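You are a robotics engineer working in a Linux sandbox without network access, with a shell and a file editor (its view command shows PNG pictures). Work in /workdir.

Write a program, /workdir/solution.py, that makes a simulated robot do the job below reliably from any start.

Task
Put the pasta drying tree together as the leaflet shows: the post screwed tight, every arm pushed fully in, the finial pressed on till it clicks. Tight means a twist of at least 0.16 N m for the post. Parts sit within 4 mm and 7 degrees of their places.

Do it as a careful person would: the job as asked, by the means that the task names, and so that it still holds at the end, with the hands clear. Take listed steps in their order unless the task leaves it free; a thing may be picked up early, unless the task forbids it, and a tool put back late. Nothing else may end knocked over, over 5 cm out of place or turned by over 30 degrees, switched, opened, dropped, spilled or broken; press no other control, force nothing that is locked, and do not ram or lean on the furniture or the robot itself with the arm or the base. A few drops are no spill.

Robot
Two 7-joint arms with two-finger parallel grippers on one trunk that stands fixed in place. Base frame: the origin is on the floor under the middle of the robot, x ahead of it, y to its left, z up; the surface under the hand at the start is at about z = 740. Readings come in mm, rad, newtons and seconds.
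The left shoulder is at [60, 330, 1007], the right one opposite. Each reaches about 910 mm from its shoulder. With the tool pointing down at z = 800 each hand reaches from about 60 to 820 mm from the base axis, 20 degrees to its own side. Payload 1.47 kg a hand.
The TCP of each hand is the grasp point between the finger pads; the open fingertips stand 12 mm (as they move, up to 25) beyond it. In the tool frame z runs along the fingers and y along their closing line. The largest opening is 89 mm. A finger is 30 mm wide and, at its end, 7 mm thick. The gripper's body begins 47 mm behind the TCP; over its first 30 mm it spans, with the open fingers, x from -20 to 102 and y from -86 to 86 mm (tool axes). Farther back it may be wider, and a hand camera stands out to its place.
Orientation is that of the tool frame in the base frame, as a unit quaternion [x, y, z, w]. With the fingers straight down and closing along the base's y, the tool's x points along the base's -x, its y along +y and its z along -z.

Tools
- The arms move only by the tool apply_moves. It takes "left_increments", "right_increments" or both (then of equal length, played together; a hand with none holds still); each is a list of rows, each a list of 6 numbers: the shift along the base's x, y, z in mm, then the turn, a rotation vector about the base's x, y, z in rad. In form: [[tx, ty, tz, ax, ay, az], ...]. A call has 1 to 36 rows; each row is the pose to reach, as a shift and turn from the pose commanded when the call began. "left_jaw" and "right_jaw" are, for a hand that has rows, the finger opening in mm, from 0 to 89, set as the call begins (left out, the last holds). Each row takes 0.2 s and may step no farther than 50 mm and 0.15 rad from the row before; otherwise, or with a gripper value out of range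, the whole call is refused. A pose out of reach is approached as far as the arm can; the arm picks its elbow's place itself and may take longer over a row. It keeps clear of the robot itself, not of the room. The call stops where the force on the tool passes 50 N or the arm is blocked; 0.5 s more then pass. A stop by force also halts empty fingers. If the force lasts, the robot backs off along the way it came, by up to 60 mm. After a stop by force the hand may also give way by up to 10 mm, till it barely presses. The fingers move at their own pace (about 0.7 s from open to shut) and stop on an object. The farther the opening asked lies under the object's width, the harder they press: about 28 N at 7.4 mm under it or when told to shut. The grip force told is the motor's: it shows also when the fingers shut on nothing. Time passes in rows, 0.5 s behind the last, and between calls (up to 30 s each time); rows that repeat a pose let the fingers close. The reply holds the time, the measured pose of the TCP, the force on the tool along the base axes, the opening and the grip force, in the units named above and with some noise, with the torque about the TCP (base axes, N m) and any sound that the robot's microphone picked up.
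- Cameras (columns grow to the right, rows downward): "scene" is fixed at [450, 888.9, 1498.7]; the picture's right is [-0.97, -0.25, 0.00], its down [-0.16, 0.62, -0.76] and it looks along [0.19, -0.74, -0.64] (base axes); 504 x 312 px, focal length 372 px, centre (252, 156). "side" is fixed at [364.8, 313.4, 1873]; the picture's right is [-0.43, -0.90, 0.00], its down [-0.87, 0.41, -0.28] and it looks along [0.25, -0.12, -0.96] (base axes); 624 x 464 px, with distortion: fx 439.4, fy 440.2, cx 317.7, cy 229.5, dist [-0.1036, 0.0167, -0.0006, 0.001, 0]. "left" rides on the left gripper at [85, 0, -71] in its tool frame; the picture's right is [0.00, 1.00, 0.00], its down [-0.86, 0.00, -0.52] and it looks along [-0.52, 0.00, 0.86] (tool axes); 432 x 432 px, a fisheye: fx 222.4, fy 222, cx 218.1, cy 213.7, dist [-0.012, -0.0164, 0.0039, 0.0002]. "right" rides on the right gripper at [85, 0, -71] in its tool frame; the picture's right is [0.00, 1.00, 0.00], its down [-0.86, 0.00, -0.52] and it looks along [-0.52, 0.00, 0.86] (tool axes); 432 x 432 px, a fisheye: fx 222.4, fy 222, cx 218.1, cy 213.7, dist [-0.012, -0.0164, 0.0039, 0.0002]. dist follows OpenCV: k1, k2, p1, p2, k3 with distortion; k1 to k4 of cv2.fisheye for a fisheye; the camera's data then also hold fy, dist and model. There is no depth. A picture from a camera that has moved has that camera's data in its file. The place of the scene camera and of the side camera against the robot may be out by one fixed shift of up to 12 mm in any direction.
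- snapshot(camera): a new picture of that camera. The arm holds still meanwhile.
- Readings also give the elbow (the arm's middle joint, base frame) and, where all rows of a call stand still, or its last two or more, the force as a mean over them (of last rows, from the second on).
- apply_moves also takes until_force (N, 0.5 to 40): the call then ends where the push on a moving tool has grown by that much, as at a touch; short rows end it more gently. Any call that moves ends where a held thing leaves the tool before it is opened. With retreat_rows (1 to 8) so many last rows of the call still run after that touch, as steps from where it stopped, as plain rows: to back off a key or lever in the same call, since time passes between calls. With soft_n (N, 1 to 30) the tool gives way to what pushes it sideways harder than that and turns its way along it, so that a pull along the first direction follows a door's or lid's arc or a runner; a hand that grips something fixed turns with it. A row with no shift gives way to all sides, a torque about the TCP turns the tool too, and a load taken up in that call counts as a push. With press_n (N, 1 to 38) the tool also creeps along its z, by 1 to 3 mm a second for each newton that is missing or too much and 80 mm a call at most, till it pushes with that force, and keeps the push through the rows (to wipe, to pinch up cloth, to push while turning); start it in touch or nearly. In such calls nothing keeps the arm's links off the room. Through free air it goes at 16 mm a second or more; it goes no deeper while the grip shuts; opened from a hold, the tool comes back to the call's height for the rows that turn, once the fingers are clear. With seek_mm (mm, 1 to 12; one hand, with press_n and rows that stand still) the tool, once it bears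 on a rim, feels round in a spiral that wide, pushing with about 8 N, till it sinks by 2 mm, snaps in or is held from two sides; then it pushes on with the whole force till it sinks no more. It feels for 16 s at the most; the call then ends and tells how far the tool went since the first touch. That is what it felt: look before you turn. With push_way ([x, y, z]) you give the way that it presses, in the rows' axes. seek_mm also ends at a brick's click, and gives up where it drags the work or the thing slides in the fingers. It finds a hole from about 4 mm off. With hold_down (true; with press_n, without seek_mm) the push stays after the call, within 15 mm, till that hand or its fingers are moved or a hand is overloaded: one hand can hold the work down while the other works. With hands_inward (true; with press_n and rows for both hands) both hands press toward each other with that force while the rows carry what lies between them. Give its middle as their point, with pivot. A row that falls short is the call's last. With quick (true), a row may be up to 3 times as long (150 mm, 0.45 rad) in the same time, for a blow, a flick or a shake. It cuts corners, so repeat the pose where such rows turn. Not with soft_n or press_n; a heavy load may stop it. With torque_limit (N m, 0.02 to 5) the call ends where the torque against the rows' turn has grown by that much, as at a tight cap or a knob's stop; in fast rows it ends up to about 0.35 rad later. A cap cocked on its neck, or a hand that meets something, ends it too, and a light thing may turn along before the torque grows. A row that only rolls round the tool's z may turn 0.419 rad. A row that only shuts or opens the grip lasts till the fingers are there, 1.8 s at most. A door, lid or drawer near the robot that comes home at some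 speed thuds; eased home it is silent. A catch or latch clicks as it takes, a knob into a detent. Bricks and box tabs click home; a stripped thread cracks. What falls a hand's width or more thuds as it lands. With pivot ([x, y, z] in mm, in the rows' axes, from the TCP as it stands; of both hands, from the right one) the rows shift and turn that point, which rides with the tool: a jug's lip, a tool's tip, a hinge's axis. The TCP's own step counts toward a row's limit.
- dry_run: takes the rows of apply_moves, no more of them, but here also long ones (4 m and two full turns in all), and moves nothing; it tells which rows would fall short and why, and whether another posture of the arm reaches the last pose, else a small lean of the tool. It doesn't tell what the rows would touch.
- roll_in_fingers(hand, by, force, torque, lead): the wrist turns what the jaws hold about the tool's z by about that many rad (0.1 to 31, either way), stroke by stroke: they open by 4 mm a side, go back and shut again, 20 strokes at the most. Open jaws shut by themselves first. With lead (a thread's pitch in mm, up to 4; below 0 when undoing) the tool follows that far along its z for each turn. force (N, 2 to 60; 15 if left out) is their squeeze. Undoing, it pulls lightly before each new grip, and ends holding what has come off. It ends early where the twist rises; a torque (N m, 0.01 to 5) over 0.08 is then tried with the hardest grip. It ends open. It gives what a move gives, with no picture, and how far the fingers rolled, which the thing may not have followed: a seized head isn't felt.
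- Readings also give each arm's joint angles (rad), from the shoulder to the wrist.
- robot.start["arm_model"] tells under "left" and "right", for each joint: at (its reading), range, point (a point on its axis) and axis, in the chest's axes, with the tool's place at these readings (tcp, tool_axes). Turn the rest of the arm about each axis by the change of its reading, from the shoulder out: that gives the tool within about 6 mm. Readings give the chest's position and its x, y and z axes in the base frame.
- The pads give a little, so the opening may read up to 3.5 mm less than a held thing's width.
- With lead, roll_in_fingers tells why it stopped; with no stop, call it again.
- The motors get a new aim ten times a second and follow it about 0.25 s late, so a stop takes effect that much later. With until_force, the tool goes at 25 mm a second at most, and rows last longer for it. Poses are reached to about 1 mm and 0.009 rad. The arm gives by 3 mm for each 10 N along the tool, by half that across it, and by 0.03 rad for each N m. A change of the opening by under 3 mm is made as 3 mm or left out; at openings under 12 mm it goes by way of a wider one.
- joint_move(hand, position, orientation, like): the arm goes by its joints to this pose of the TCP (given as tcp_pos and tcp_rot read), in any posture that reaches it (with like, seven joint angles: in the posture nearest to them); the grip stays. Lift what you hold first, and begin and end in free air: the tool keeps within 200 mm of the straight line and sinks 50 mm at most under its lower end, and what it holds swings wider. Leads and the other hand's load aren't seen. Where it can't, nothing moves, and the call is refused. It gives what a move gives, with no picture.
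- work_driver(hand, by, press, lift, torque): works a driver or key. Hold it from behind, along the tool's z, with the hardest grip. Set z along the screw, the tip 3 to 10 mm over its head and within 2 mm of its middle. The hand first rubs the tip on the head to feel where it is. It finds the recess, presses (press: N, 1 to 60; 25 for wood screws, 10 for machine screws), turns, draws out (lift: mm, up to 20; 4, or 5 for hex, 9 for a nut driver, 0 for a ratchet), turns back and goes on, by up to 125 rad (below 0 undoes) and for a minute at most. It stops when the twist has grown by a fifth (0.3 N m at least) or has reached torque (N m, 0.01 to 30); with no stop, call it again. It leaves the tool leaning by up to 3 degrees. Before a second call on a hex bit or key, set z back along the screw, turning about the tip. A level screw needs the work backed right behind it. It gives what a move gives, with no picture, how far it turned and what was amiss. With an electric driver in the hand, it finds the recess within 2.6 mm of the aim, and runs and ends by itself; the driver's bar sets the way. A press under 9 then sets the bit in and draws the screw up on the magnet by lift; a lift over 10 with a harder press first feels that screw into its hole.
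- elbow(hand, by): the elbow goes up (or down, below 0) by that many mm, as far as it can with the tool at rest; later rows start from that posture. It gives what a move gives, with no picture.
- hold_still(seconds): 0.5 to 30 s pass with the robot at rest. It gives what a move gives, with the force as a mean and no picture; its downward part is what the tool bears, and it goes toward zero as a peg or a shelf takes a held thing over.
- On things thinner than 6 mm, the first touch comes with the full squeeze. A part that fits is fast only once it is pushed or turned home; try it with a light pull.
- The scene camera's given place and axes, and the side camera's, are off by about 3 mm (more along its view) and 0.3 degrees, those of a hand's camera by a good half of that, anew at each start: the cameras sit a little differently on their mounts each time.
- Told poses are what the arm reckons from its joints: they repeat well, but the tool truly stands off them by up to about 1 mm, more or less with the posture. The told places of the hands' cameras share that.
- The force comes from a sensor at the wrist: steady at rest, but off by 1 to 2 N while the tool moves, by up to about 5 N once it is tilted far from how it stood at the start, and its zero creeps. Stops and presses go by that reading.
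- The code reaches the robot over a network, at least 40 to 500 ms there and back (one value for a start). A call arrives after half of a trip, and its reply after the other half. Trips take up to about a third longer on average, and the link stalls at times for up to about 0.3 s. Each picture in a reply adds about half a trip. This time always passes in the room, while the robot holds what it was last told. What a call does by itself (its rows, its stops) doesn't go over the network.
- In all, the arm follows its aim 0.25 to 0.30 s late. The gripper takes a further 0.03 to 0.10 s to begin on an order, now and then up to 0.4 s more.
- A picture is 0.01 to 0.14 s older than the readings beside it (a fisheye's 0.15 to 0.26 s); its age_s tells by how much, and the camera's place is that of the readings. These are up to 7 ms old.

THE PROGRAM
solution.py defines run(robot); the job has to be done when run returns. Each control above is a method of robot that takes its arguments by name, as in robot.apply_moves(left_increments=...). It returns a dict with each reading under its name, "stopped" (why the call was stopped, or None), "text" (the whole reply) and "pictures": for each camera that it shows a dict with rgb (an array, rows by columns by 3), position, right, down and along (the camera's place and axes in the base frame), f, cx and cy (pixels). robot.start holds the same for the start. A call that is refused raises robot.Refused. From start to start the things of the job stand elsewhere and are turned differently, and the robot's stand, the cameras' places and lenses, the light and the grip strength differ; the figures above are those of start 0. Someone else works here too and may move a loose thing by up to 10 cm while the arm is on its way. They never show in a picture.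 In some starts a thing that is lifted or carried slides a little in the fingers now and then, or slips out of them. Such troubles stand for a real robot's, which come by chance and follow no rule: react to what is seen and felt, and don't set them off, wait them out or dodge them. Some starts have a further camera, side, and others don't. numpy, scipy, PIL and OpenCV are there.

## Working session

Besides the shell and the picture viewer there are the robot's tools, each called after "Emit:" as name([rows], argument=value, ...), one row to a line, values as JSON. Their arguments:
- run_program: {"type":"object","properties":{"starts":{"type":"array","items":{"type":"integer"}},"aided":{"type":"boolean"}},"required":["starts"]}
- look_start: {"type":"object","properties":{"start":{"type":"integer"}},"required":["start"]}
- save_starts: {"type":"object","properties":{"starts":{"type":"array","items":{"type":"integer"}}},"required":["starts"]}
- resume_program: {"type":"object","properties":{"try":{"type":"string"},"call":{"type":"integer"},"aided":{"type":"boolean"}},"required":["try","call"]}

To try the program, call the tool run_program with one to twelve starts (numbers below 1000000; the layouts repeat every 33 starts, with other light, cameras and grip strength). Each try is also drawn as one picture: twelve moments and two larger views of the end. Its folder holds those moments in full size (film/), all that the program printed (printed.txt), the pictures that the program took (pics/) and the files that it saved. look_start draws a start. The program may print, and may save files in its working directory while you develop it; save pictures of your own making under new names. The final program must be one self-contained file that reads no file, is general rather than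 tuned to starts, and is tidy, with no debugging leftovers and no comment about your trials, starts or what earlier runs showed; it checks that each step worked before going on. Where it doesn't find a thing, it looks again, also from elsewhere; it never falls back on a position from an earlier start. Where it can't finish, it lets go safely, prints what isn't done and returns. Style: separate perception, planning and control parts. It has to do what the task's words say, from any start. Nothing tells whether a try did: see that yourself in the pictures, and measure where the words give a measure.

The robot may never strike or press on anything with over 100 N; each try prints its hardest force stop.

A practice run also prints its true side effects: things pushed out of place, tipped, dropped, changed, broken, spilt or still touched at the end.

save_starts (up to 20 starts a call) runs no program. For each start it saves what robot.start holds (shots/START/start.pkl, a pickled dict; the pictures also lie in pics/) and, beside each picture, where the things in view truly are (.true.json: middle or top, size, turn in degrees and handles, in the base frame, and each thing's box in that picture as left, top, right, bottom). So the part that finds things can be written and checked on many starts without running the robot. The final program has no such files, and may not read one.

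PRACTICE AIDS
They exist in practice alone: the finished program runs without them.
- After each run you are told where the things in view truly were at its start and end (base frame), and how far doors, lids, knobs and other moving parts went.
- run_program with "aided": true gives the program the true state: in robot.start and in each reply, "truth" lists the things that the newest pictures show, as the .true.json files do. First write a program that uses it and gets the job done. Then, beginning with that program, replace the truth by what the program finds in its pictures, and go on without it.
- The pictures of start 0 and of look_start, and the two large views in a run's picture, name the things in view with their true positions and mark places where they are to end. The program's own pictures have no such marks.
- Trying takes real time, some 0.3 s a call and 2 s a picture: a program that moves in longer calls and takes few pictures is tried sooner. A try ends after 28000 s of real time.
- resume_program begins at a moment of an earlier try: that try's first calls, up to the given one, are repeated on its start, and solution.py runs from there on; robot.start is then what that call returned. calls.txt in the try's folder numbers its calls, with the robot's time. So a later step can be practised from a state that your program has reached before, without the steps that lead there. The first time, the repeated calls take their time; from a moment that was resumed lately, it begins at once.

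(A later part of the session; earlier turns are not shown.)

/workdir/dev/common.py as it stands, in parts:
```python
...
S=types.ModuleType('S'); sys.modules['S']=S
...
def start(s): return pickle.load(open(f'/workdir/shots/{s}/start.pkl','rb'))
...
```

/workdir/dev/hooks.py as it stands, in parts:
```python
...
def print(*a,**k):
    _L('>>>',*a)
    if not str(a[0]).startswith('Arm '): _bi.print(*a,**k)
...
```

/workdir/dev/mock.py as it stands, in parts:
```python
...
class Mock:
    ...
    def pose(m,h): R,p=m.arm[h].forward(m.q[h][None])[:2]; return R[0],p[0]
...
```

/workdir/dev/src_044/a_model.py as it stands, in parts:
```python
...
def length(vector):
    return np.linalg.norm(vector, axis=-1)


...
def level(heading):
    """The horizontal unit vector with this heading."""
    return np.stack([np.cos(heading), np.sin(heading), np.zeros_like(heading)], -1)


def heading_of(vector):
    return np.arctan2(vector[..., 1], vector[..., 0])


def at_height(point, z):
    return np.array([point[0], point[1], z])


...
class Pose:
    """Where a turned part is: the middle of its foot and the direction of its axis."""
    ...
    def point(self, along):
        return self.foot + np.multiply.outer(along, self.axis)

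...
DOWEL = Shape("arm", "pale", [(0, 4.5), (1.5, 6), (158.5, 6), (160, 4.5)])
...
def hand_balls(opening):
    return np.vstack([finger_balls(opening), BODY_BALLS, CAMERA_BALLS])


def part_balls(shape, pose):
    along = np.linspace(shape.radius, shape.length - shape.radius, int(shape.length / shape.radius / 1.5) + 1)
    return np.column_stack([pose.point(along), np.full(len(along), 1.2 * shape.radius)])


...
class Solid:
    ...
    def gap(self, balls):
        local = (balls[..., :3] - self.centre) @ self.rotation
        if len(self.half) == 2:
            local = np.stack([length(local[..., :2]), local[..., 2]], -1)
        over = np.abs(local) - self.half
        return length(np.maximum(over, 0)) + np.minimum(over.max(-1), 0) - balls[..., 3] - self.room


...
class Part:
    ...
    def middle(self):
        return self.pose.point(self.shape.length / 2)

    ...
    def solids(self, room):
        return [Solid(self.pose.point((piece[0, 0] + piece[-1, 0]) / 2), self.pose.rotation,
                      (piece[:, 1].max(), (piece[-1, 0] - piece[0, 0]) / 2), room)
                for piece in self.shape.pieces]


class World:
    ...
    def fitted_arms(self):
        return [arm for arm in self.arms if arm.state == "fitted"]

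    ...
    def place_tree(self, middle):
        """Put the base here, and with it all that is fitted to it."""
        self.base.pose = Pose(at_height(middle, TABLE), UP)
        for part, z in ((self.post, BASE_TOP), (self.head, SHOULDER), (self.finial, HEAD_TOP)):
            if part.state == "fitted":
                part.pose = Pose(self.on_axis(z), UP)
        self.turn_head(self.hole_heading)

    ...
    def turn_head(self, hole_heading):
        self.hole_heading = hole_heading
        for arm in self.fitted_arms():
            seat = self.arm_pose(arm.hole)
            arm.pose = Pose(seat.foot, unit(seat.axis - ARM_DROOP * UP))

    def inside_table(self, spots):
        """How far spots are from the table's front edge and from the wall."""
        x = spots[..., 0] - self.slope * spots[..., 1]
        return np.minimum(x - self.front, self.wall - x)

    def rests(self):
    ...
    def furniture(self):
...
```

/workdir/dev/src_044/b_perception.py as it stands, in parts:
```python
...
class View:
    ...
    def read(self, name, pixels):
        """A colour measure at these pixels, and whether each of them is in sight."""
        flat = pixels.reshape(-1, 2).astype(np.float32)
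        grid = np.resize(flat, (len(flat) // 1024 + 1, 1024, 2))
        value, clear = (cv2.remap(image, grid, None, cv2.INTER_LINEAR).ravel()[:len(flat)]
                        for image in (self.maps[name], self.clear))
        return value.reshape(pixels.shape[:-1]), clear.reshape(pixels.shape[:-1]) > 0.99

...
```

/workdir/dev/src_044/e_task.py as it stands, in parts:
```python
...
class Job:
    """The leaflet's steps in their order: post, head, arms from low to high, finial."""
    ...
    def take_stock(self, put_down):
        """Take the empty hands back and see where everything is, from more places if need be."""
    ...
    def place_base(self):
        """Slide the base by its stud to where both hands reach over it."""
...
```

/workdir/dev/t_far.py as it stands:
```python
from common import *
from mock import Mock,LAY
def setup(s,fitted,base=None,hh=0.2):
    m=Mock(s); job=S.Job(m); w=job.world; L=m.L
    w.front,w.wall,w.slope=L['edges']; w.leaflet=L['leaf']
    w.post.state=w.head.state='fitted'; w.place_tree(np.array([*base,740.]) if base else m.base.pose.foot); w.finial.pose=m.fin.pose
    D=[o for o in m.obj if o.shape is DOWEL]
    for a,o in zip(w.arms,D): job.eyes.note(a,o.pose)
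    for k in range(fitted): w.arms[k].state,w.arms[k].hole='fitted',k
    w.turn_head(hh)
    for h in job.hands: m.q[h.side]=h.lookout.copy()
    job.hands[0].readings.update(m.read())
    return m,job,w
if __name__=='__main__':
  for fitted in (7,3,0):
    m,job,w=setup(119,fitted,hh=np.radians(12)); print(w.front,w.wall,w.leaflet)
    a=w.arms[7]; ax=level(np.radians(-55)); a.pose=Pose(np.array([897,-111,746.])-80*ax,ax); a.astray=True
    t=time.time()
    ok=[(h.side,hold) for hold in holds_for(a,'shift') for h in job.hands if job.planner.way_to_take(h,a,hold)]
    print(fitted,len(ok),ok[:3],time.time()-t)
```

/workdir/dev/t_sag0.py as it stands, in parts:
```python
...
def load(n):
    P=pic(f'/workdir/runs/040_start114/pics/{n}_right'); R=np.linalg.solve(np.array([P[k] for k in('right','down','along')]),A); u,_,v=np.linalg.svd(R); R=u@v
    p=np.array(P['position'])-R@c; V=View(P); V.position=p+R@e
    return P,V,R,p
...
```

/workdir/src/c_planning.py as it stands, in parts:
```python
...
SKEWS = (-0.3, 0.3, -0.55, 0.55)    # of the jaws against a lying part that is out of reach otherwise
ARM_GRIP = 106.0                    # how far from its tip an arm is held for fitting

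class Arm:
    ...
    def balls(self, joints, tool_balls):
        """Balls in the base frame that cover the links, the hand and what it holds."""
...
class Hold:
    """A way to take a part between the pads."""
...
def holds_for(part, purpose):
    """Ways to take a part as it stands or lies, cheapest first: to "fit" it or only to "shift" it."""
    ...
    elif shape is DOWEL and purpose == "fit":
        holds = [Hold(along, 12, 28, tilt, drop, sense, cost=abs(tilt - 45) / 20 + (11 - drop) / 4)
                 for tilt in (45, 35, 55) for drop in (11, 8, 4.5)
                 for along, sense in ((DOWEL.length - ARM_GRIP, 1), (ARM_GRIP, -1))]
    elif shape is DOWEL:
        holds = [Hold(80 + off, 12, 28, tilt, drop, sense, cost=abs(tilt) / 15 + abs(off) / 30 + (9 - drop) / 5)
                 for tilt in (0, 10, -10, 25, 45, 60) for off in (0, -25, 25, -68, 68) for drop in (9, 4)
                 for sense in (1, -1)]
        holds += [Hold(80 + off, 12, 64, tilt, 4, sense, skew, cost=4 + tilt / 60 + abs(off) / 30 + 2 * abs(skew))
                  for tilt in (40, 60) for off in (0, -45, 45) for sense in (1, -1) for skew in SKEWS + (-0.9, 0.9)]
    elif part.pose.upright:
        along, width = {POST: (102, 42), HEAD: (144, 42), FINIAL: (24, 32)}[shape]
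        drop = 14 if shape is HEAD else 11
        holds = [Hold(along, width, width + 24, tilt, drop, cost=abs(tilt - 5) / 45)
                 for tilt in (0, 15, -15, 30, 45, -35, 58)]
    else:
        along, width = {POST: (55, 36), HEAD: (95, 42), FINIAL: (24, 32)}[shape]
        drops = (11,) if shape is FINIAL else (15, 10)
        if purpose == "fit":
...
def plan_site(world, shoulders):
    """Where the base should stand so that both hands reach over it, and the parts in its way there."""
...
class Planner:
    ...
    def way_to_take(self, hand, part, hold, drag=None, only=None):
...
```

View /workdir/v/m119b.png

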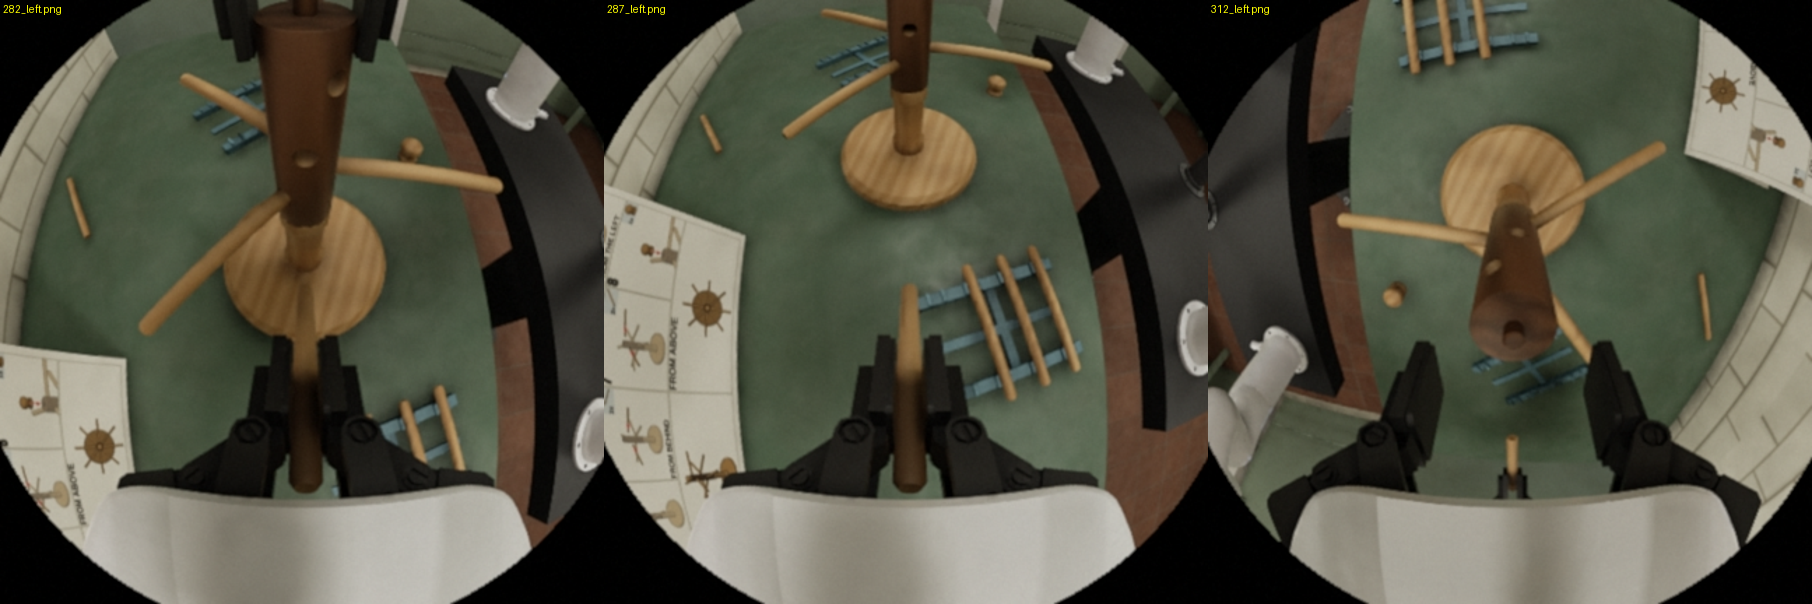

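```bash
cd /workdir/dev; ls ../shots | tr '\n' ' '; sed -i 's/setup(119/setup(20/' t_far.py; python3 t_far.py; python3 - <<'E'
import pickle,numpy as np
d=pickle.load(open('/workdir/shots/20/start.pkl','rb')); print(d['arm_model']['right'])
E
nproc
```

```text
0 1 10 11 114 12 13 14 15 16 17 18 19 2 20 21 22 23 24 25 26 27 28 29 3 30 31 32 4 5 6 7 8 9 288.0 1002.0 (array([754., 348., 740.]), np.float64(0.008726646259971648))
7 0 [] 1.6493144035339355
288.0 1002.0 (array([754., 348., 740.]), np.float64(0.008726646259971648))
3 0 [] 1.6714003086090088
288.0 1002.0 (array([754., 348., 740.]), np.float64(0.008726646259971648))
0 3 [('right', Hold(along=80, width=12, opening=64, tilt=60, drop=4, sense=1, skew=0.9, cost=6.8)), ('right', Hold(along=35, width=12, opening=64, tilt=40, drop=4, sense=1, skew=0.9, cost=7.966666666666667)), ('right', Hold(along=35, width=12, opening=64, tilt=60, drop=4, sense=1, skew=0.9, cost=8.3))] 1.765937328338623
{'at': [1.3652, -0.62308, -0.80111, 2.16927, -0.43686, 1.44897, -2.41623], 'range': [[-3.05433, 3.05433], [-2.02458, 2.05949], [-3.05433, 3.05433], [-0.05236, 3.15905], [-3.05433, 3.05433], [-1.65806, 3.10669], [-3.05433, 3.05433]], 'point': [[60.0, -330.0, 0.0], [60.0, -330.0, 0.0], [25.1, -497.4, 237.9], [68.1, -476.0, 259.3], [350.7, -269.5, 287.2], [350.7, -269.5, 287.2], [407.6, -219.3, 190.1]], 'axis': [[0.0, 0.0, 1.0], [-0.979, 0.2041, 0.0], [-0.1191, -0.5713, 0.8121], [-0.5623, 0.7129, 0.4191], [0.7432, 0.6579, -0.122], [-0.6629, 0.7487, -0.0009], [0.0002, -0.0011, -1.0]], 'slides': [False, False, False, False, False, False, False], 'tcp': [407.7, -219.4, 40.3], 'tool_axes': [[-1.0, 0.0006, -0.0002], [0.0006, 1.0, -0.0011], [0.0002, -0.0011, -1.0]]}
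2
```

Emit:
save_starts(starts=[119,120])

```text
shots/119: start.pkl, pics/000_scene.true.json, pics/000_right.true.json, pics/000_left.true.json, pics/000_side.true.json
shots/120: start.pkl, pics/000_scene.true.json, pics/000_right.true.json, pics/000_left.true.json, pics/000_side.true.json
```

```bash
cd /workdir; for d in runs/0[2-4]*; do n=$(grep -c "slipped" $d/printed.txt 2>/dev/null); t=$(grep -c "test drop" $d/printed.txt 2>/dev/null); [ "${n:-0}" -gt 0 ] && echo "$d slips=$n test=$t $(grep -o 'the [a-z]* slipped' $d/printed.txt | tr '\n' ',') => $(tail -1 $d/printed.txt | cut -c1-70)"; done; ls runs | sed 's/_.*//' | uniq -c | tr '\n' ' '; cat dev/slips.py | head -30
```

```text
runs/020_start0 slips=1 test=0 the arm slipped, => The tree is put together.
runs/020_start15 slips=3 test=0 the post slipped,the post slipped,the arm slipped, => The tree is put together.
runs/020_start29 slips=1 test=0 the post slipped, => Not done: the post is not on the base; the post is not screwed tight; 
runs/020_start3 slips=2 test=0 the post slipped,the arm slipped, => The tree is put together.
runs/023_start1 slips=1 test=0 the arm slipped, => The tree is put together.
runs/023_start29 slips=2 test=0 the post slipped,the arm slipped, => Not done: only 7 of 8 arms are in; the arms have not been looked over;
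runs/023_start8 slips=3 test=0 the post slipped,the arm slipped,the arm slipped, => The tree is put together.
runs/024_start13 slips=1 test=1 the head slipped, => Not done: the head is not on the post; only 0 of 8 arms are in; the ar
runs/024_start14 slips=4 test=2 the post slipped,the head slipped,the head slipped,the arm slipped, => The tree is put together.
runs/024_start17 slips=1 test=1 the head slipped, => Not done: the head is not on the post; only 0 of 8 arms are in; the ar
runs/024_start18 slips=1 test=1 the head slipped, => Not done: the head is not on the post; only 0 of 8 arms are in; the ar
runs/024_start20 slips=4 test=3 the head slipped,the arm slipped,the arm slipped,the finial slipped, => The tree is put together.
runs/024_start21 slips=3 test=3 the head slipped,the arm slipped,the finial slipped, => Not done: the finial is not on the head; the finial has not clicked.
runs/027_start13 slips=2 test=3 the head slipped,the finial slipped, => The tree is put together.
runs/027_start17 slips=2 test=4 the head slipped,the finial slipped, => The tree is put together.
runs/027_start22 slips=2 test=4 the head slipped,the finial slipped, => Not done: the finial is not on the head; the finial has not clicked.
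runs/028_start57 slips=1 test=0 the arm slipped, => The tree is put together.
runs/028_start59 slips=2 test=0 the post slipped,the post slipped, => Not done: the post is not on the base; the post is not screwed tight; 
runs/030_start58 slips=2 test=0 the arm slipped,the arm slipped, => The tree is put together.
runs/034_start66 slips=2 test=0 the post slipped,the arm slipped, => The tree is put together.
runs/034_start70 slips=1 test=0 the arm slipped, => The tree is put together.
runs/034_start72 slips=1 test=0 the arm slipped, => The tree is put together.
runs/035_start73 slips=2 test=0 the post slipped,the finial slipped, => Not done: the finial is not on the head; the finial has not clicked.
runs/035_start77 slips=2 test=0 the head slipped,the arm slipped, => The tree is put together.
runs/035_start83 slips=1 test=0 the arm slipped, => The tree is put together.
runs/035_start84 slips=1 test=0 the head slipped, => The tree is put together.
runs/037_start73 slips=1 test=0 the head slipped, => The tree is put together.
runs/037_start86 slips=4 test=0 the arm slipped,the arm slipped,the arm slipped,the arm slipped, => The tree is put together.
runs/038_start101 slips=3 test=0 the post slipped,the post slipped,the post slipped, => Not done: the post is not on the base; the post is not screwed tight; 
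runs/038_start97 slips=1 test=0 the arm slipped, => The tree is put together.
runs/044_start119 slips=1 test=0 the arm slipped, => Not done: only 7 of 8 arms are in; the arms have not been looked over;
runs/044_start120 slips=1 test=0 the head slipped, => Not done: the head is not on the post; only 0 of 8 arms are in; the ar
runs/044_start121 slips=1 test=0 the arm slipped, => The tree is put together.
runs/044_start122 slips=1 test=0 the arm slipped, => The tree is put together.
runs/044_start129 slips=1 test=0 the arm slipped, => The tree is put together.
      1 003       1 004       1 005       1 006       1 007       1 008       1 009       1 010       1 011       1 012       1 013       1 014       1 015       1 016       1 017       3 018       4 019       8 020       1 021       1 022       8 023       6 024       1 025       1 026       3 027       5 028       1 029       2 030       1 031       1 032       1 033      12 034      12 035       1 036      12 037      12 038       1 039      12 040       1 042       1 043      12 044 # Facts measured (dev notes)
import re,glob,sys
for f in sorted(glob.glob('/workdir/runs/0[12][0-9]_start*/log.txt')+glob.glob('/workdir/runs/0[3-9][0-9]_start*/log.txt')):
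    if f.split('/')[-2]<(sys.argv[1] if len(sys.argv)>1 else '018'): continue
    L=open(f).read().split('\n')
    for i,l in enumerate(L):
        m=re.search(r'the (\w+) slipped',l)
        if m and '>>>' in l:
            pos=re.search(r'\] +([LR] \w+) (\[.*?\])',L[i-1])
            nxt=[x for x in L[i:i+200] if 'triangulated '+m[1] in x or 'GRASP' in x]
            print(f.split('/')[-2],l.split(']')[0]+']',m[1],pos and pos[1],pos and pos[2],'->',re.sub(r'^\[.*?\] *','',nxt[0])[:75] if nxt else None)
```

```bash
cd /workdir; python3 dev/slips.py 020 | cut -c1-190; for r in 044_start121 044_start122 044_start129 038_start97; do echo $r; awk '{print $1,$2,$4}' runs/$r/calls.txt | awk '{d=$2-p; p=$2; if(d>7) print "   long", $0, d}'; done
```

```text
020_start0 [248 460] arm R 4 [ 656.2 -325.9  843.5] -> triangulated arm [ 647.7 -304.8  757.4] [-28.8  94.5 -15.5] ERR [ 0.7  0.2 
020_start15 [27 52] post L 9 [662.6 184.2 884.2] -> triangulated post [677.4 239.8 761. ] [99.9 -4.1  0. ] ERR [-0.6 -0.2  0. ]
020_start15 [62 121] post L 9 [558.1 209.8 895.3] -> triangulated post [608.8 210.5 761. ] [-97.4  22.5   0. ] ERR [-0.2 -0.5  0
020_start15 [262 477] arm R J [ 744.4 -369.5  843.3] -> triangulated arm [ 727.5 -366.   758.8] [ 2.7 98.5 17. ] ERR [ 0.5 -0.  -1.
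020_start29 [26 52] post L 9 [799.4  11.  903.5] -> None
020_start3 [29 59] post L 8 [666.5 318.  884.3] -> triangulated post [672.4 334.5 761. ] [-30.6 -95.2   0. ] ERR [ 1.4 -1.5  0
020_start3 [308 594] arm L 7 [457.4 251.7 976.9] -> triangulated arm [435.8 244.5 753.3] [-25.5  96.1  10.6] ERR [-1.2 -1.5 -0.
023_start1 [129 245] arm L 4 [633.7 302.6 843.9] -> triangulated arm [628.2 292.6 759.1] [60.8 77.9 15.6] ERR [ 1.2 -0.4 -0.9]
023_start29 [26 50] post L 9 [787.7  19.4 932.8] -> triangulated post [796.9  -0.3 761. ] [ 81.  -58.7   0. ] ERR [ 0.9 -2.3  0
023_start29 [373 648] arm L 7 [ 587.   187.6 1040.9] -> None
023_start8 [214 321] post L 7 [467.4 118.6 886. ] -> triangulated post [ 503.3 -129.4  761. ] [-27.7  96.1   0. ] ERR [-7.7 23.6
023_start8 [411 662] arm R J [ 562.  -187.4  952.8] -> triangulated arm [ 572.3 -250.7  746. ] [-25.1  96.8   0. ] ERR [-0.7 -0.7 
023_start8 [584 943] arm R J [ 587.6 -186.4 1006.1] -> triangulated arm [ 385.7 -207.5  746. ] [25.1 96.8  0. ] ERR [-1.3  0.5  0.
024_start13 [129 241] head R 2 [ 512.3  -37.3 1082. ] -> triangulated head [ 432.2 -167.5  761. ] [-43.4 -90.1   0. ] ERR [ -81.8 -1
024_start14 [27 58] post L 9 [712.4 129.2 945.7] -> triangulated post [772. 153. 761.] [  8.8 -99.6   0. ] ERR [-0.  0.  0.]
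024_start14 [141 288] head R 2 [ 826.1 -183.   977.8] -> triangulated head [ 879.5 -289.8  761. ] [ 37.8 -92.6   0. ] ERR [ 1.5 -0.8
024_start14 [161 326] head R J [ 786.5 -364.3  863.2] -> triangulated head [ 820.3 -353.1  761. ] [-58.7 -80.9   0. ] ERR [ 1.3 -0.1
024_start14 [314 598] arm R 2 [ 550.1 -146.   977.1] -> triangulated arm [ 569.2 -117.   767.7] [ 0.1 99.4 10.5] ERR [ 0.2  1.  -0.
024_start17 [164 357] head R 2 [ 465.8  -75.2 1085.4] -> None
024_start18 [102 203] head L 2 [ 465.3   93.8 1084.5] -> triangulated head [ 655.3 -285.2  761. ] [-38.9  92.1   0. ] ERR [ 185.3 -3
024_start20 [90 171] head R 2 [688.  -94.6 973.7] -> triangulated head [687.8 -97.1 822.6] [  0.   0. 100.] ERR [-1.2 -2.1 -3.4]
024_start20 [226 384] arm R 2 [ 568.2 -280.6  978.3] -> triangulated arm [ 560.2 -253.1  749.5] [75.1 65.8  5.5] ERR [ 0.2 -0.1 -0.
024_start20 [361 596] arm R 3 [ 573.9 -267.1  810.1] -> triangulated arm [ 579.4 -274.4  760. ] [-55.8  83.    0. ] ERR [ 0.4 -1.4 
024_start20 [423 691] finial R 2 [ 361.  -142.2  839.5] -> triangulated finial [ 362.4 -141.6  758. ] [  0.   0. 100.] ERR [ 0.4 -0.6 
024_start21 [16 34] head L 2 [539.6 399.9 967.7] -> triangulated head [541.3 397.1 822.3] [  0.   0. 100.] ERR [ 1.3 -0.9 -3.7]
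024_start21 [238 470] arm L 2 [557.7 168.7 977.8] -> triangulated arm [559.5 154.1 756.7] [ 10.9  98.  -16.6] ERR [ 2.5  2.1 -2.
024_start21 [567 1027] finial L 2 [ 540.1   -3.9 1117.7] -> triangulated finial [ 441.8 -425.1  782. ] [98.6 16.9  0. ] ERR [604.8 -16.
027_start13 [126 238] head R 2 [ 512.4  -40.  1082. ] -> GRASP left arm [582.8 213.3 760. ] tilt 45 drop 11 sense -1 cost 0.6
027_start13 [383 634] finial R 2 [ 512.5  -39.2 1114. ] -> None
027_start17 [122 255] head L 2 [ 461.8  -68.9 1085.6] -> GRASP right arm [ 539.7 -315.3  760. ] tilt 45 drop 11 sense 1 cost 0.6
027_start17 [393 754] finial R 2 [ 472.1  -79.2 1115.6] -> None
027_start22 [122 202] head R 2 [ 507.9   45.9 1086.1] -> GRASP left arm [523.1 463.6 760. ] tilt 45 drop 11 sense 1 cost 0.5
027_start22 [392 609] finial L 2 [ 509.3   49.2 1117.8] -> triangulated finial [669.8 290.7 756. ] [-73.9  67.3   0. ] ERR [-6.2 -1.3 
030_start58 [139 254] arm R 2 [ 618.3 -417.8  795. ] -> triangulated arm [ 620.9 -387.6  760. ] [ 9.9 99.5  0. ] ERR [-0.1 -0.6  0.
030_start58 [337 565] arm L 2 [631.9 270.7 794.8] -> triangulated arm [634.  240.8 760. ] [-4.5 99.9  0. ] ERR [ 0.  -0.2  0. ]
034_start66 [27 56] post L J [693.4 193.8 937. ] -> triangulated post [702.8 164.8 761. ] [49.1 87.1  0. ] ERR [0.8 0.8 0. ]
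034_start66 [306 564] arm R 4 [ 567.2 -345.1  844.1] -> triangulated arm [ 562.6 -318.1  757.1] [-18.   97.2 -15. ] ERR [-1.4 -0.1 
034_start70 [181 310] arm R 2 [ 533.6 -304.   795.3] -> triangulated arm [ 541.3 -273.8  760. ] [27.  96.3  0. ] ERR [-0.7  0.2  0.
034_start72 [176 352] arm L 7 [457.1 248.8 927.9] -> triangulated arm [452.3 255.4 746. ] [-24.6  96.9   0. ] ERR [0.3 0.4 0. ]
035_start73 [26 52] post L 9 [523.6 158.  915.6] -> triangulated post [521.6 169.7 761. ] [-91.1 -41.2   0. ] ERR [-0.4  0.7  0
035_start73 [416 784] finial L J [526.4 371.6 988.9] -> triangulated finial [ 761.2 -314.1  756. ] [60.9 79.3  0. ] ERR [  279.2 -1
035_start77 [14 30] head L J [542.7 -31.3 973.9] -> triangulated head [561.9 111.8 761. ] [56.5 82.5  0. ] ERR [-0.1 -0.2  0. ]
035_start77 [334 662] arm R 4 [ 565.7 -366.7  842.7] -> triangulated arm [ 565.6 -356.3  757.5] [ 23.2  95.8 -16.6] ERR [ 0.6 -0.3 
035_start83 [179 309] arm L 2 [465.  206.  794.8] -> triangulated arm [468.8 176.1 760. ] [-14.8  98.9   0. ] ERR [-0.2  0.1  0.
035_start84 [97 186] head L 4 [725.3 128.5 976.5] -> triangulated head [842.2  69.4 761. ] [ 94.1 -33.8   0. ] ERR [-0.8 -1.6  0
037_start73 [101 215] head R 4 [784.8 -22.9 977.7] -> GRASP left head [903.1  23.5 761. ] tilt 60 drop 15 sense 1 cost 11.0
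037_start86 [185 327] arm R 4 [ 646.1 -291.9  843.4] -> triangulated arm [ 631.7 -275.2  759.5] [-60.8  77.5 -17.2] ERR [-0.3  0.8 
037_start86 [271 465] arm L 4 [394.9 330.7 843.8] -> triangulated arm [394.5 326.4 760. ] [-23.2  97.3   0. ] ERR [ 0.5 -0.6  0.
037_start86 [289 502] arm L 2 [401.4 295.2 795.6] -> triangulated arm [394.9 324.5 760. ] [-21.8  97.6   0. ] ERR [-0.1  0.5  0.
037_start86 [346 602] arm L 7 [ 481.3  248.3 1007.2] -> triangulated arm [478.  267.3 760. ] [-23.8  97.1   0. ] ERR [ 1.  -0.7  0.
044_start121
   long 5 17.3 joint_move 7.7
   long 332 648.7 joint_move 8.3
044_start122
   long 5 19.1 joint_move 11.1
   long 129 252.1 joint_move 10
   long 245 439.8 joint_move 13
044_start129
   long 5 16.6 joint_move 7.4
   long 342 672.3 joint_move 13.1
038_start97
   long 125 248.2 joint_move 8.1
   long 361 647.8 joint_move 11.5
   long 366 666.7 joint_move 13.7
   long 388 712.9 joint_move 9.2
```

```bash
cd /workdir/dev; cat > t_far2.py <<'E'
from t_far import *
m,job,w=setup(119,0,hh=np.radians(12))
a=w.arms[7]; ax=level(np.radians(-55)); a.pose=Pose(np.array([897,-111,746.])-80*ax,ax); a.astray=True
R=job.hands[1]
ok=[(hold,p) for hold in holds_for(a,'shift') if (p:=job.planner.way_to_take(R,a,hold))]
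for k in range(7): w.arms[k].state,w.arms[k].hole='fitted',k
w.turn_head(np.radians(12))
for hold,p in ok:
    print(hold,p.first,p.last)
    for q in (p.first,p.last):
        B=R.arm.balls(q[None],hand_balls(64))[0][:12]
        print(B[3:10].round().tolist())
        for f in w.fitted_arms(): 
            g=f.solids(0)[0].gap(B); 
            if g.min()<30: print('  arm',f.hole,g.argmin(),g.min().round())
E
python3 t_far2.py
```

```text
Hold(along=80, width=12, opening=64, tilt=60, drop=4, sense=1, skew=0.9, cost=6.8) [ 0.76  1.18 -0.8   1.33 -0.4  -0.13  1.23] [ 0.55  1.47 -0.72  0.86 -0.35 -0.01  1.21]
[[217.0, -180.0, 1096.0, 70.0], [292.0, -160.0, 1084.0, 115.0], [381.0, -117.0, 1091.0, 70.0], [439.0, -129.0, 1054.0, 55.0], [497.0, -141.0, 1017.0, 60.0], [555.0, -154.0, 979.0, 85.0], [613.0, -166.0, 942.0, 85.0]]
  arm 2 8 -38.0
  arm 5 10 -15.0
[[258.0, -208.0, 1030.0, 70.0], [330.0, -205.0, 997.0, 115.0], [413.0, -151.0, 1008.0, 70.0], [473.0, -155.0, 973.0, 55.0], [534.0, -160.0, 938.0, 60.0], [594.0, -164.0, 903.0, 85.0], [654.0, -168.0, 868.0, 85.0]]
  arm 2 8 -23.0
Hold(along=35, width=12, opening=64, tilt=40, drop=4, sense=1, skew=0.9, cost=7.966666666666667) [ 0.41  1.01 -0.15  1.18 -0.17  0.27  0.63] [ 0.38  1.33 -0.14  0.81 -0.15  0.33  0.63]
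[[242.0, -251.0, 1131.0, 70.0], [316.0, -227.0, 1119.0, 115.0], [406.0, -193.0, 1146.0, 70.0], [461.0, -180.0, 1106.0, 55.0], [517.0, -166.0, 1065.0, 60.0], [573.0, -153.0, 1025.0, 85.0], [629.0, -139.0, 985.0, 85.0]]
  arm 2 9 -4.0
  arm 5 9 -4.0
[[271.0, -246.0, 1064.0, 70.0], [338.0, -227.0, 1028.0, 115.0], [426.0, -191.0, 1060.0, 70.0], [483.0, -176.0, 1023.0, 55.0], [541.0, -161.0, 986.0, 60.0], [598.0, -146.0, 949.0, 85.0], [656.0, -130.0, 912.0, 85.0]]
  arm 2 8 -42.0
  arm 5 10 8.0
Hold(along=35, width=12, opening=64, tilt=60, drop=4, sense=1, skew=0.9, cost=8.3) [ 0.93  1.2  -0.83  1.42  0.14 -0.12  0.8 ] [ 0.76  1.49 -0.85  1.03  0.18 -0.04  0.88]
[[191.0, -155.0, 1091.0, 70.0], [263.0, -124.0, 1079.0, 115.0], [348.0, -73.0, 1078.0, 70.0], [404.0, -82.0, 1038.0, 55.0], [461.0, -92.0, 998.0, 60.0], [518.0, -101.0, 958.0, 85.0], [574.0, -111.0, 918.0, 85.0]]
  arm 2 9 -64.0
  arm 5 10 -29.0
[[229.0, -169.0, 1026.0, 70.0], [301.0, -156.0, 996.0, 115.0], [380.0, -95.0, 995.0, 70.0], [439.0, -101.0, 958.0, 55.0], [499.0, -106.0, 922.0, 60.0], [558.0, -112.0, 885.0, 85.0], [617.0, -118.0, 848.0, 85.0]]
  arm 2 8 -37.0
  arm 4 5 17.0
```

```bash
cd /workdir/dev; cat > t_far3.py <<'E'
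from t_far import *
import sys
seed=int(sys.argv[1]); rng=np.random.default_rng(seed); t0=time.time()
def can(job,a):
    return any(job.planner.way_to_take(h,a,hold) for hold in holds_for(a,'shift') for h in job.hands if length(h.arm.shoulder-a.middle)<1050)
def fit(w,k,hh):
    for i in range(7):
        w.arms[i].state,w.arms[i].hole=('fitted',i) if i<k else ('loose',None)
        if i>=k: w.arms[i].pose=P0[i]
    w.turn_head(hh)
while time.time()-t0<270:
    s=int(rng.integers(33)); m,job,w=setup(s,0); w.base.pose=m.base.pose
    site=plan_site(w,np.array([h.arm.shoulder for h in job.hands]))[0]; w.place_tree(site)
    P0=[a.pose for a in w.arms]; a=w.arms[7]; src=P0[rng.integers(8)]
    for _ in range(50):
        c=src.point(80)+rng.uniform(0,1)*(site-src.point(80))*(rng.random()<.4); hd=heading_of(src.axis)+rng.normal(0,.5); ax=level(hd)
        c=at_height(c+level(hd+np.pi/2)*rng.choice([-1,1])*rng.uniform(60,330)+rng.normal(0,25,3),746); q=Pose(c-80*ax,ax); B=part_balls(DOWEL,q)
        sol=w.furniture()[1:]+w.rests()+w.base.solids(2)
        if w.inside_table(B).min()>10 and min(so.gap(B).min() for so in sol)>0: break
    else: continue
    a.pose=q; a.astray=True; k=int(rng.integers(8)); hh=rng.uniform(0,6.28)
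    fit(w,7,hh); end=can(job,a); r=[s,c[:2].round(),round(np.degrees(hd)),'k',k,'end',end]
    if not end:
        fit(w,0,hh); bare=can(job,a); r+=['bare',bare]
        if bare:
            fit(w,k,hh); now=can(job,a); r+=['now',now]
            if not now:
                for t in np.arange(1,8)*np.pi/4:
                    fit(w,k,hh+t)
                    if can(job,a): break
                else: t=None
                r+=['turned',t]
    print(*r,flush=True)
E
export OMP_NUM_THREADS=1 OPENBLAS_NUM_THREADS=1; python3 t_far3.py 1 > /tmp/f1.txt 2>&1 & python3 t_far3.py 2 > /tmp/f2.txt 2>&1; wait; cat /tmp/f1.txt /tmp/f2.txt | wc -l; grep -h "end False" /tmp/f1.txt /tmp/f2.txt
```

```text
582
19 [888.  45.] -123 k 7 end False bare True now False turned None
31 [ 998. -345.] -77 k 2 end False bare False
16 [ 982. -256.] -103 k 0 end False bare False
24 [845. 121.] -126 k 2 end False bare True now False turned 0.7853981633974483
8 [914. 602.] -46 k 1 end False bare False
25 [827. 243.] -84 k 3 end False bare False
30 [950. 193.] -131 k 7 end False bare True now False turned None
21 [881.  84.] -150 k 7 end False bare True now False turned 1.5707963267948966
29 [ 929. -329.] -89 k 3 end False bare False
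11 [ 940. -135.] -85 k 6 end False bare False
2 [ 925. -129.] -83 k 1 end False bare False
6 [1007. -350.] -119 k 5 end False bare False
24 [825. 241.] -99 k 2 end False bare False
17 [853. 223.] -73 k 2 end False bare False
22 [881. 502.] -76 k 3 end False bare False
19 [1012. -461.] -102 k 3 end False bare False
27 [ 927. -262.] -75 k 7 end False bare True now False turned 1.5707963267948966
7 [ 950. -288.] -94 k 5 end False bare False
21 [ 973. -155.] -90 k 0 end False bare False
29 [951. 364.] -87 k 4 end False bare False
2 [ 923. -149.] -73 k 1 end False bare False
26 [903. -52.] -78 k 2 end False bare False
22 [867. 384.] -83 k 3 end False bare False
17 [765.  19.] -127 k 0 end False bare True now True
13 [919. 109.] -109 k 3 end False bare False
8 [920. 617.] -50 k 5 end False bare False
1 [890. -10.] -15 k 2 end False bare True now True
2 [ 906. -136.] -79 k 3 end False bare False
19 [1014. -188.] -63 k 3 end False bare False
26 [ 959. -296.] -112 k 0 end False bare False
26 [908. -23.] -82 k 0 end False bare False
31 [721. -86.] -174 k 7 end False bare True now False turned 2.356194490192345
18 [919. -21.] -67 k 0 end False bare False
19 [ 935. -390.] -94 k 5 end False bare False
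17 [834. 312.] -61 k 2 end False bare False
```

```bash
cd /workdir/dev; cat > t_far4.py <<'E'
from t_far import *
import re
C=[(119,897,-111,-55,3)]
for l in open('/tmp/f1.txt').read().split('\n')+open('/tmp/f2.txt').read().split('\n'):
    if 'end False' in l:
        n=re.findall(r'-?\d+',l); C.append(tuple(map(int,n[:5])))
def fit(w,k,hh):
    for i in range(7):
        w.arms[i].state,w.arms[i].hole=('fitted',i) if i<k else ('loose',None)
    w.turn_head(hh)
for s,x,y,hd,k in C:
    m,job,w=setup(s,0); w.place_tree(plan_site(w,np.array([h.arm.shoulder for h in job.hands]))[0]); a=w.arms[7]; ax=level(np.radians(hd)); a.pose=Pose(np.array([x,y,746.])-80*ax,ax); a.astray=True
    fit(w,7,np.radians(12)); out=[]
    for skew in (0.55,0.9,1.1,1.3):
        H=[Hold(80+off,12,86 if skew>1 else 64,tilt,4,sense,sg*skew) for tilt in (40,60,68) for off in (0,-45,45,-62,62) for sense in (1,-1) for sg in (1,-1)]
        ok=[(h.side[0],hold.along,hold.tilt) for hold in H for h in job.hands if length(h.arm.shoulder-a.middle)<1050 and job.planner.way_to_take(h,a,hold)]
        out.append((skew,len(ok),ok[:1]))
    print(s,x,y,hd,'wall',w.wall,'leaf',w.leaflet and w.leaflet[0][:2].round(),[o for o in out if o[1]],flush=True)
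E
export OMP_NUM_THREADS=1 OPENBLAS_NUM_THREADS=1; time python3 t_far4.py
```

```text
119 897 -111 -55 wall 1002.0 leaf [754. 348.] [(1.1, 2, [('r', 35, 60)]), (1.3, 7, [('r', 35, 40)])]
19 888 45 -123 wall 1146.0 leaf [850. 324.] []
31 998 -345 -77 wall 1104.0 leaf [856. 240.] []
16 982 -256 -103 wall 1050.0 leaf [826. 450.] []
24 845 121 -126 wall 1002.0 leaf [652. 330.] []
8 914 602 -46 wall 1050.0 leaf [802. 366.] []
25 827 243 -84 wall 1152.0 leaf [850. 228.] [(1.1, 6, [('l', 35, 60)]), (1.3, 13, [('l', 80, 40)])]
30 950 193 -131 wall 1104.0 leaf [826. 456.] []
21 881 84 -150 wall 1158.0 leaf [928. 432.] [(1.1, 2, [('l', 80, 60)]), (1.3, 8, [('l', 125, 40)])]
29 929 -329 -89 wall 1104.0 leaf [790. 426.] [(1.1, 12, [('r', 80, 60)]), (1.3, 12, [('r', 80, 60)])]
11 940 -135 -85 wall 1200.0 leaf [952. 324.] []
2 925 -129 -83 wall 1152.0 leaf [838. 522.] []
6 1007 -350 -119 wall 1098.0 leaf [844. 486.] []
24 825 241 -99 wall 1002.0 leaf [652. 330.] []
17 853 223 -73 wall 1002.0 leaf [664. 318.] []
22 881 502 -76 wall 1062.0 leaf [724. 336.] []
19 1012 -461 -102 wall 1146.0 leaf [850. 324.] []
27 927 -262 -75 wall 1104.0 leaf [850. 336.] [(1.1, 6, [('r', 80, 60)]), (1.3, 6, [('r', 18, 40)])]
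7 950 -288 -94 wall 1098.0 leaf [826. 396.] []
21 973 -155 -90 wall 1158.0 leaf [928. 432.] []
29 951 364 -87 wall 1104.0 leaf [790. 426.] []
2 923 -149 -73 wall 1152.0 leaf [838. 522.] [(1.3, 1, [('r', 80, 60)])]
26 903 -52 -78 wall 1104.0 leaf [868. 378.] []
22 867 384 -83 wall 1062.0 leaf [724. 336.] []
17 765 19 -127 wall 1002.0 leaf [664. 318.] [(0.55, 1, [('r', 80, 60)])]
13 919 109 -109 wall 1098.0 leaf [778. 372.] []
8 920 617 -50 wall 1050.0 leaf [802. 366.] []
1 890 -10 -15 wall 1158.0 leaf [892. 354.] [(0.9, 2, [('l', 18, 60)])]
2 906 -136 -79 wall 1152.0 leaf [838. 522.] [(1.1, 8, [('r', 80, 60)]), (1.3, 6, [('r', 125, 60)])]
19 1014 -188 -63 wall 1146.0 leaf [850. 324.] []
26 959 -296 -112 wall 1104.0 leaf [868. 378.] [(0.9, 3, [('r', 142, 60)]), (1.1, 2, [('r', 125, 60)]), (1.3, 2, [('r', 125, 60)])]
26 908 -23 -82 wall 1104.0 leaf [868. 378.] []
31 721 -86 -174 wall 1104.0 leaf [856. 240.] [(0.9, 1, [('r', 142, 40)]), (1.1, 6, [('r', 35, 40)]), (1.3, 19, [('r', 80, 40)])]
18 919 -21 -67 wall 1056.0 leaf [796. 342.] []
19 935 -390 -94 wall 1146.0 leaf [850. 324.] [(1.1, 6, [('r', 80, 60)]), (1.3, 10, [('r', 80, 60)])]
17 834 312 -61 wall 1002.0 leaf [664. 318.] []
real	1m13.666s
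user	1m13.329s
sys	0m0.376s
```

```bash
cd /workdir/dev; python3 - <<'E'
p='/workdir/src/c_planning.py'; s=open(p).read()
old='''        holds += [Hold(80 + off, 12, 64, tilt, 4, sense, skew, cost=4 + tilt / 60 + abs(off) / 30 + 2 * abs(skew))
                  for tilt in (40, 60) for off in (0, -45, 45) for sense in (1, -1) for skew in SKEWS + (-0.9, 0.9)]
'''
new='''        holds += [Hold(80 + off, 12, 64 if abs(skew) < 1 else 86, tilt, 4, sense, skew,
                       cost=4 + tilt / 60 + abs(off) / 30 + 2 * abs(skew))
                  for tilt in (40, 60) for off in (0, -45, 45) for sense in (1, -1) for skew in SKEWS + WIDE_SKEWS]
'''
assert old in s; s=s.replace(old,new)
old='ARM_GRIP = 106.0 '
s=s.replace(old,'WIDE_SKEWS = (-0.9, 0.9, -1.1, 1.1, -1.25, 1.25)    # of the jaws against an arm, which is thin enough for them\n'+old)
open(p,'w').write(s)
E
cat > t_aside.py <<'E'
from t_far import *
import io,contextlib
for s in map(int,sys.argv[1:]):
    m=Mock(s); job=S.Job(m); w=job.world; t=time.time()
    try:
        job.take_stock(False); before={p:p.middle for p in (w.head,w.post,w.finial)}; job.place_base(); err=''
    except Setback as e: err=str(e)
    ins=lambda c:round(float(w.inside_table(c)))
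    print(s,'front',round(w.front),'site',w.base.pose.foot[:2].round(),[(p.shape.name,ins(c),'->',p.middle[:2].round().tolist(),ins(p.middle)) for p,c in before.items() if length(p.middle-c)>10],'head',ins(w.head.middle),err,m.warn,round(time.time()-t),flush=True)
E
export OMP_NUM_THREADS=1 OPENBLAS_NUM_THREADS=1; python3 t_aside.py $(seq 0 16) > /tmp/a1.txt & python3 t_aside.py $(seq 17 32) > /tmp/a2.txt; wait; cat /tmp/a1.txt /tmp/a2.txt | tee /tmp/aside_old.txt; tail -22 ../runs/044_start119/calls.txt | tr '\n' ';'; grep -n "def measure_arms" -A16 ../src/b_perception.py; grep -n "def note" -A16 ../src/b_perception.py; grep -n "def follow" -A32 ../src/b_perception.py
```

```text
0 front 384 site [540.  -0.] [] head 316  {} 3
1 front 438 site [540.  -0.] [] head 318  {} 4
2 front 432 site [540.  10.] [] head 313  {} 4
3 front 336 site [500.  50.] [] head 346  {} 4
4 front 336 site [503.  55.] [] head 280  {} 3
5 front 342 site [550.  -0.] [] head 77  {} 4
6 front 384 site [550.  30.] [] head 57  {} 4
7 front 384 site [540.   0.] [] head 287  {} 3
8 front 336 site [470.  90.] [] head 200  {} 3
9 front 288 site [477.  82.] [] head 336  {} 3
10 front 390 site [490.  70.] [] head 309  {} 4
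11 front 480 site [580.  -0.] [('head', 62, '->', [600.0, 200.0], 120)] head 120  {} 5
12 front 288 site [518.  69.] [] head 89  {} 3
13 front 384 site [510. -40.] [('post', 207, '->', [540.0, -440.0], 156)] head 96  {} 8
14 front 384 site [540.   0.] [] head 249  {} 4
15 front 432 site [540.  -0.] [] head 306  {} 4
16 front 336 site [470. 100.] [] head 52  {} 5
17 front 288 site [467. -75.] [] head 248  {} 3
18 front 342 site [470.  90.] [] head 315  {} 3
19 front 432 site [530. -40.] [] head 52  {} 4
20 front 288 site [527.  26.] [] head 313  {} 2
21 front 438 site [540. -20.] [('head', 59, '->', [540.0, 400.0], 102)] head 102  {} 5
22 front 342 site [510.  40.] [] head 230  {} 4
23 front 384 site [515. -39.] [] head 253  {} 2
24 front 288 site [500.  70.] [] head 278  {} 3
25 front 432 site [540.   0.] [('post', 103, '->', [600.0, 420.0], 168)] head 352  {} 8
26 front 384 site [540.  -0.] [] head 101  {} 4
27 front 384 site [540.  -0.] [] head 200  {} 4
28 front 288 site [504.  32.] [] head 321  {} 3
29 front 390 site [530.  20.] [] head 127  {} 4
30 front 384 site [490.  70.] [] head 331  {} 4
31 front 384 site [490. -80.] [('head', 63, '->', [500.0, -400.0], 116)] head 116  {} 6
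32 front 390 site [540.   0.] [] head 264  {} 3
404 670.5 s apply_moves;405 671.7 s apply_moves;406 676.8 s joint_move;407 679.6 s joint_move;408 679.7 s snapshot;409 679.9 s snapshot;410 681.8 s snapshot;411 682.0 s snapshot;412 683.3 s snapshot;413 683.5 s snapshot;414 685.3 s snapshot;415 685.5 s snapshot;416 687.4 s snapshot;417 687.5 s snapshot;418 689.5 s snapshot;419 689.6 s snapshot;420 691.8 s snapshot;421 691.9 s snapshot;422 693.6 s snapshot;423 693.8 s snapshot;424 695.7 s snapshot;425 695.9 s snapshot;746:    def measure_arms(self, views):
747-        """Find which way the fitted arms point."""
748-        heading, scores = find_arm_pattern(views, self.world)
749-        if scores.mean() > 0.2:
750-            self.world.turn_head(heading)
751-
752-    def locate_arm(self, view, arm):
753-        """A fitted arm's pose, from its sides and its end; None unless both show."""
754-        view = self.apart([view], arm)[0]
755-        pose = find_arm_sides(view, arm.pose)
756-        end = pose and find_arm_end(view, pose)
757-        return None if end is None else pose.shifted(end * pose.axis)
758-
759-    def sees_in_hole(self, view, arm):
760-        return find_arm_sides(self.apart([view], arm)[0], arm.pose) is not None
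761-
762-    def survey(self, view):
628:    def note(self, part, pose):
629-        world = self.world
630-        part.pose = pose
631-        if part is world.base:
632-            world.place_tree(pose.foot)
633-        elif part.shape is DOWEL and not part.astray:
634-            world.slots = [slot for slot in world.slots
635-                           if length(slot.point(DOWEL.length / 2) - part.middle) > 20] + [pose]
636-
637-    def find_near(self, view, part, radius):
638-        """Measure a loose part at or around its last place; tells whether it was found."""
639-        views, shape = self.apart([view], part), part.shape
640-        score, share, pose = fit_resting(views, shape, part.pose)
641-        if share < 0.85:
642-            found = find_parts(views, shape, spots_around(part.middle, radius), part.middle[2], not part.pose.upright)
643-            if found and found[0][0] > score + 0.05:
644-                score, pose = found[0]
650:    def follow(self, view, part):
651-        """Measure a loose part from close by, and see whether others in view have been moved."""
652-        if self.shows(view, part) and not self.find_near(view, part, 20):
653-            part.doubted = True
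654-            raise Setback(f"the {part.shape.name} is not where it was")
655-        for other in self.world.parts("loose"):
656-            if other is not part and other.shape is not DOWEL and length(other.middle - view.position) < 420:
657-                if self.is_gone([view], other):
658-                    self.find_near(view, other, 120)
659-
660-    def triangulate(self, views, part):
661-        """Measure how a part has come to rest."""
662-        starts = [part.pose] if self.find_near(views[0], part, 35) else []
663-        views, shape = self.apart(views, part), part.shape
664-        for way in RESTING[shape][:2] if shape is not DOWEL else ():
665-            starts += [pose for _, pose in find_parts(views, shape, spots_around(part.middle, 45), *way)]
666-        fits = [fit_in_space(views, shape, start) for start in starts]
667-        pose, share = max(fits, key=lambda fit: fit[1] + 0.03 * (fit is fits[0]), default=(None, 0.0))
668-        if share > 0.5:
669-            part.pose = pose
670-
671-    def measure_slide(self, hand, view):
672-        """See whether a part that is held upright has slid down between the pads by more than a little."""
673-        before, start, fits = hand.in_hand, hand.held_pose, []
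674-        for guess in (0, 6, 12, 18):
675-            hand.in_hand = before.shifted(-guess * before.axis)
676-            pose, share = fit_part(self.apart([view], hand.part), hand.part.shape, hand.held_pose,
677-                                   freedom([(4 if guess else 0.5) * start.axis, 0.5 * hand.rotation[:, 1]]))
678-            fits.append((share - 0.1 * (guess > 0), (start.foot - pose.foot) @ start.axis))
679-        share, slide = max(fits)
680-        hand.in_hand = before.shifted(-slide * before.axis) if share > 0.35 and slide > 3.5 else before
681-
682-    @staticmethod
```

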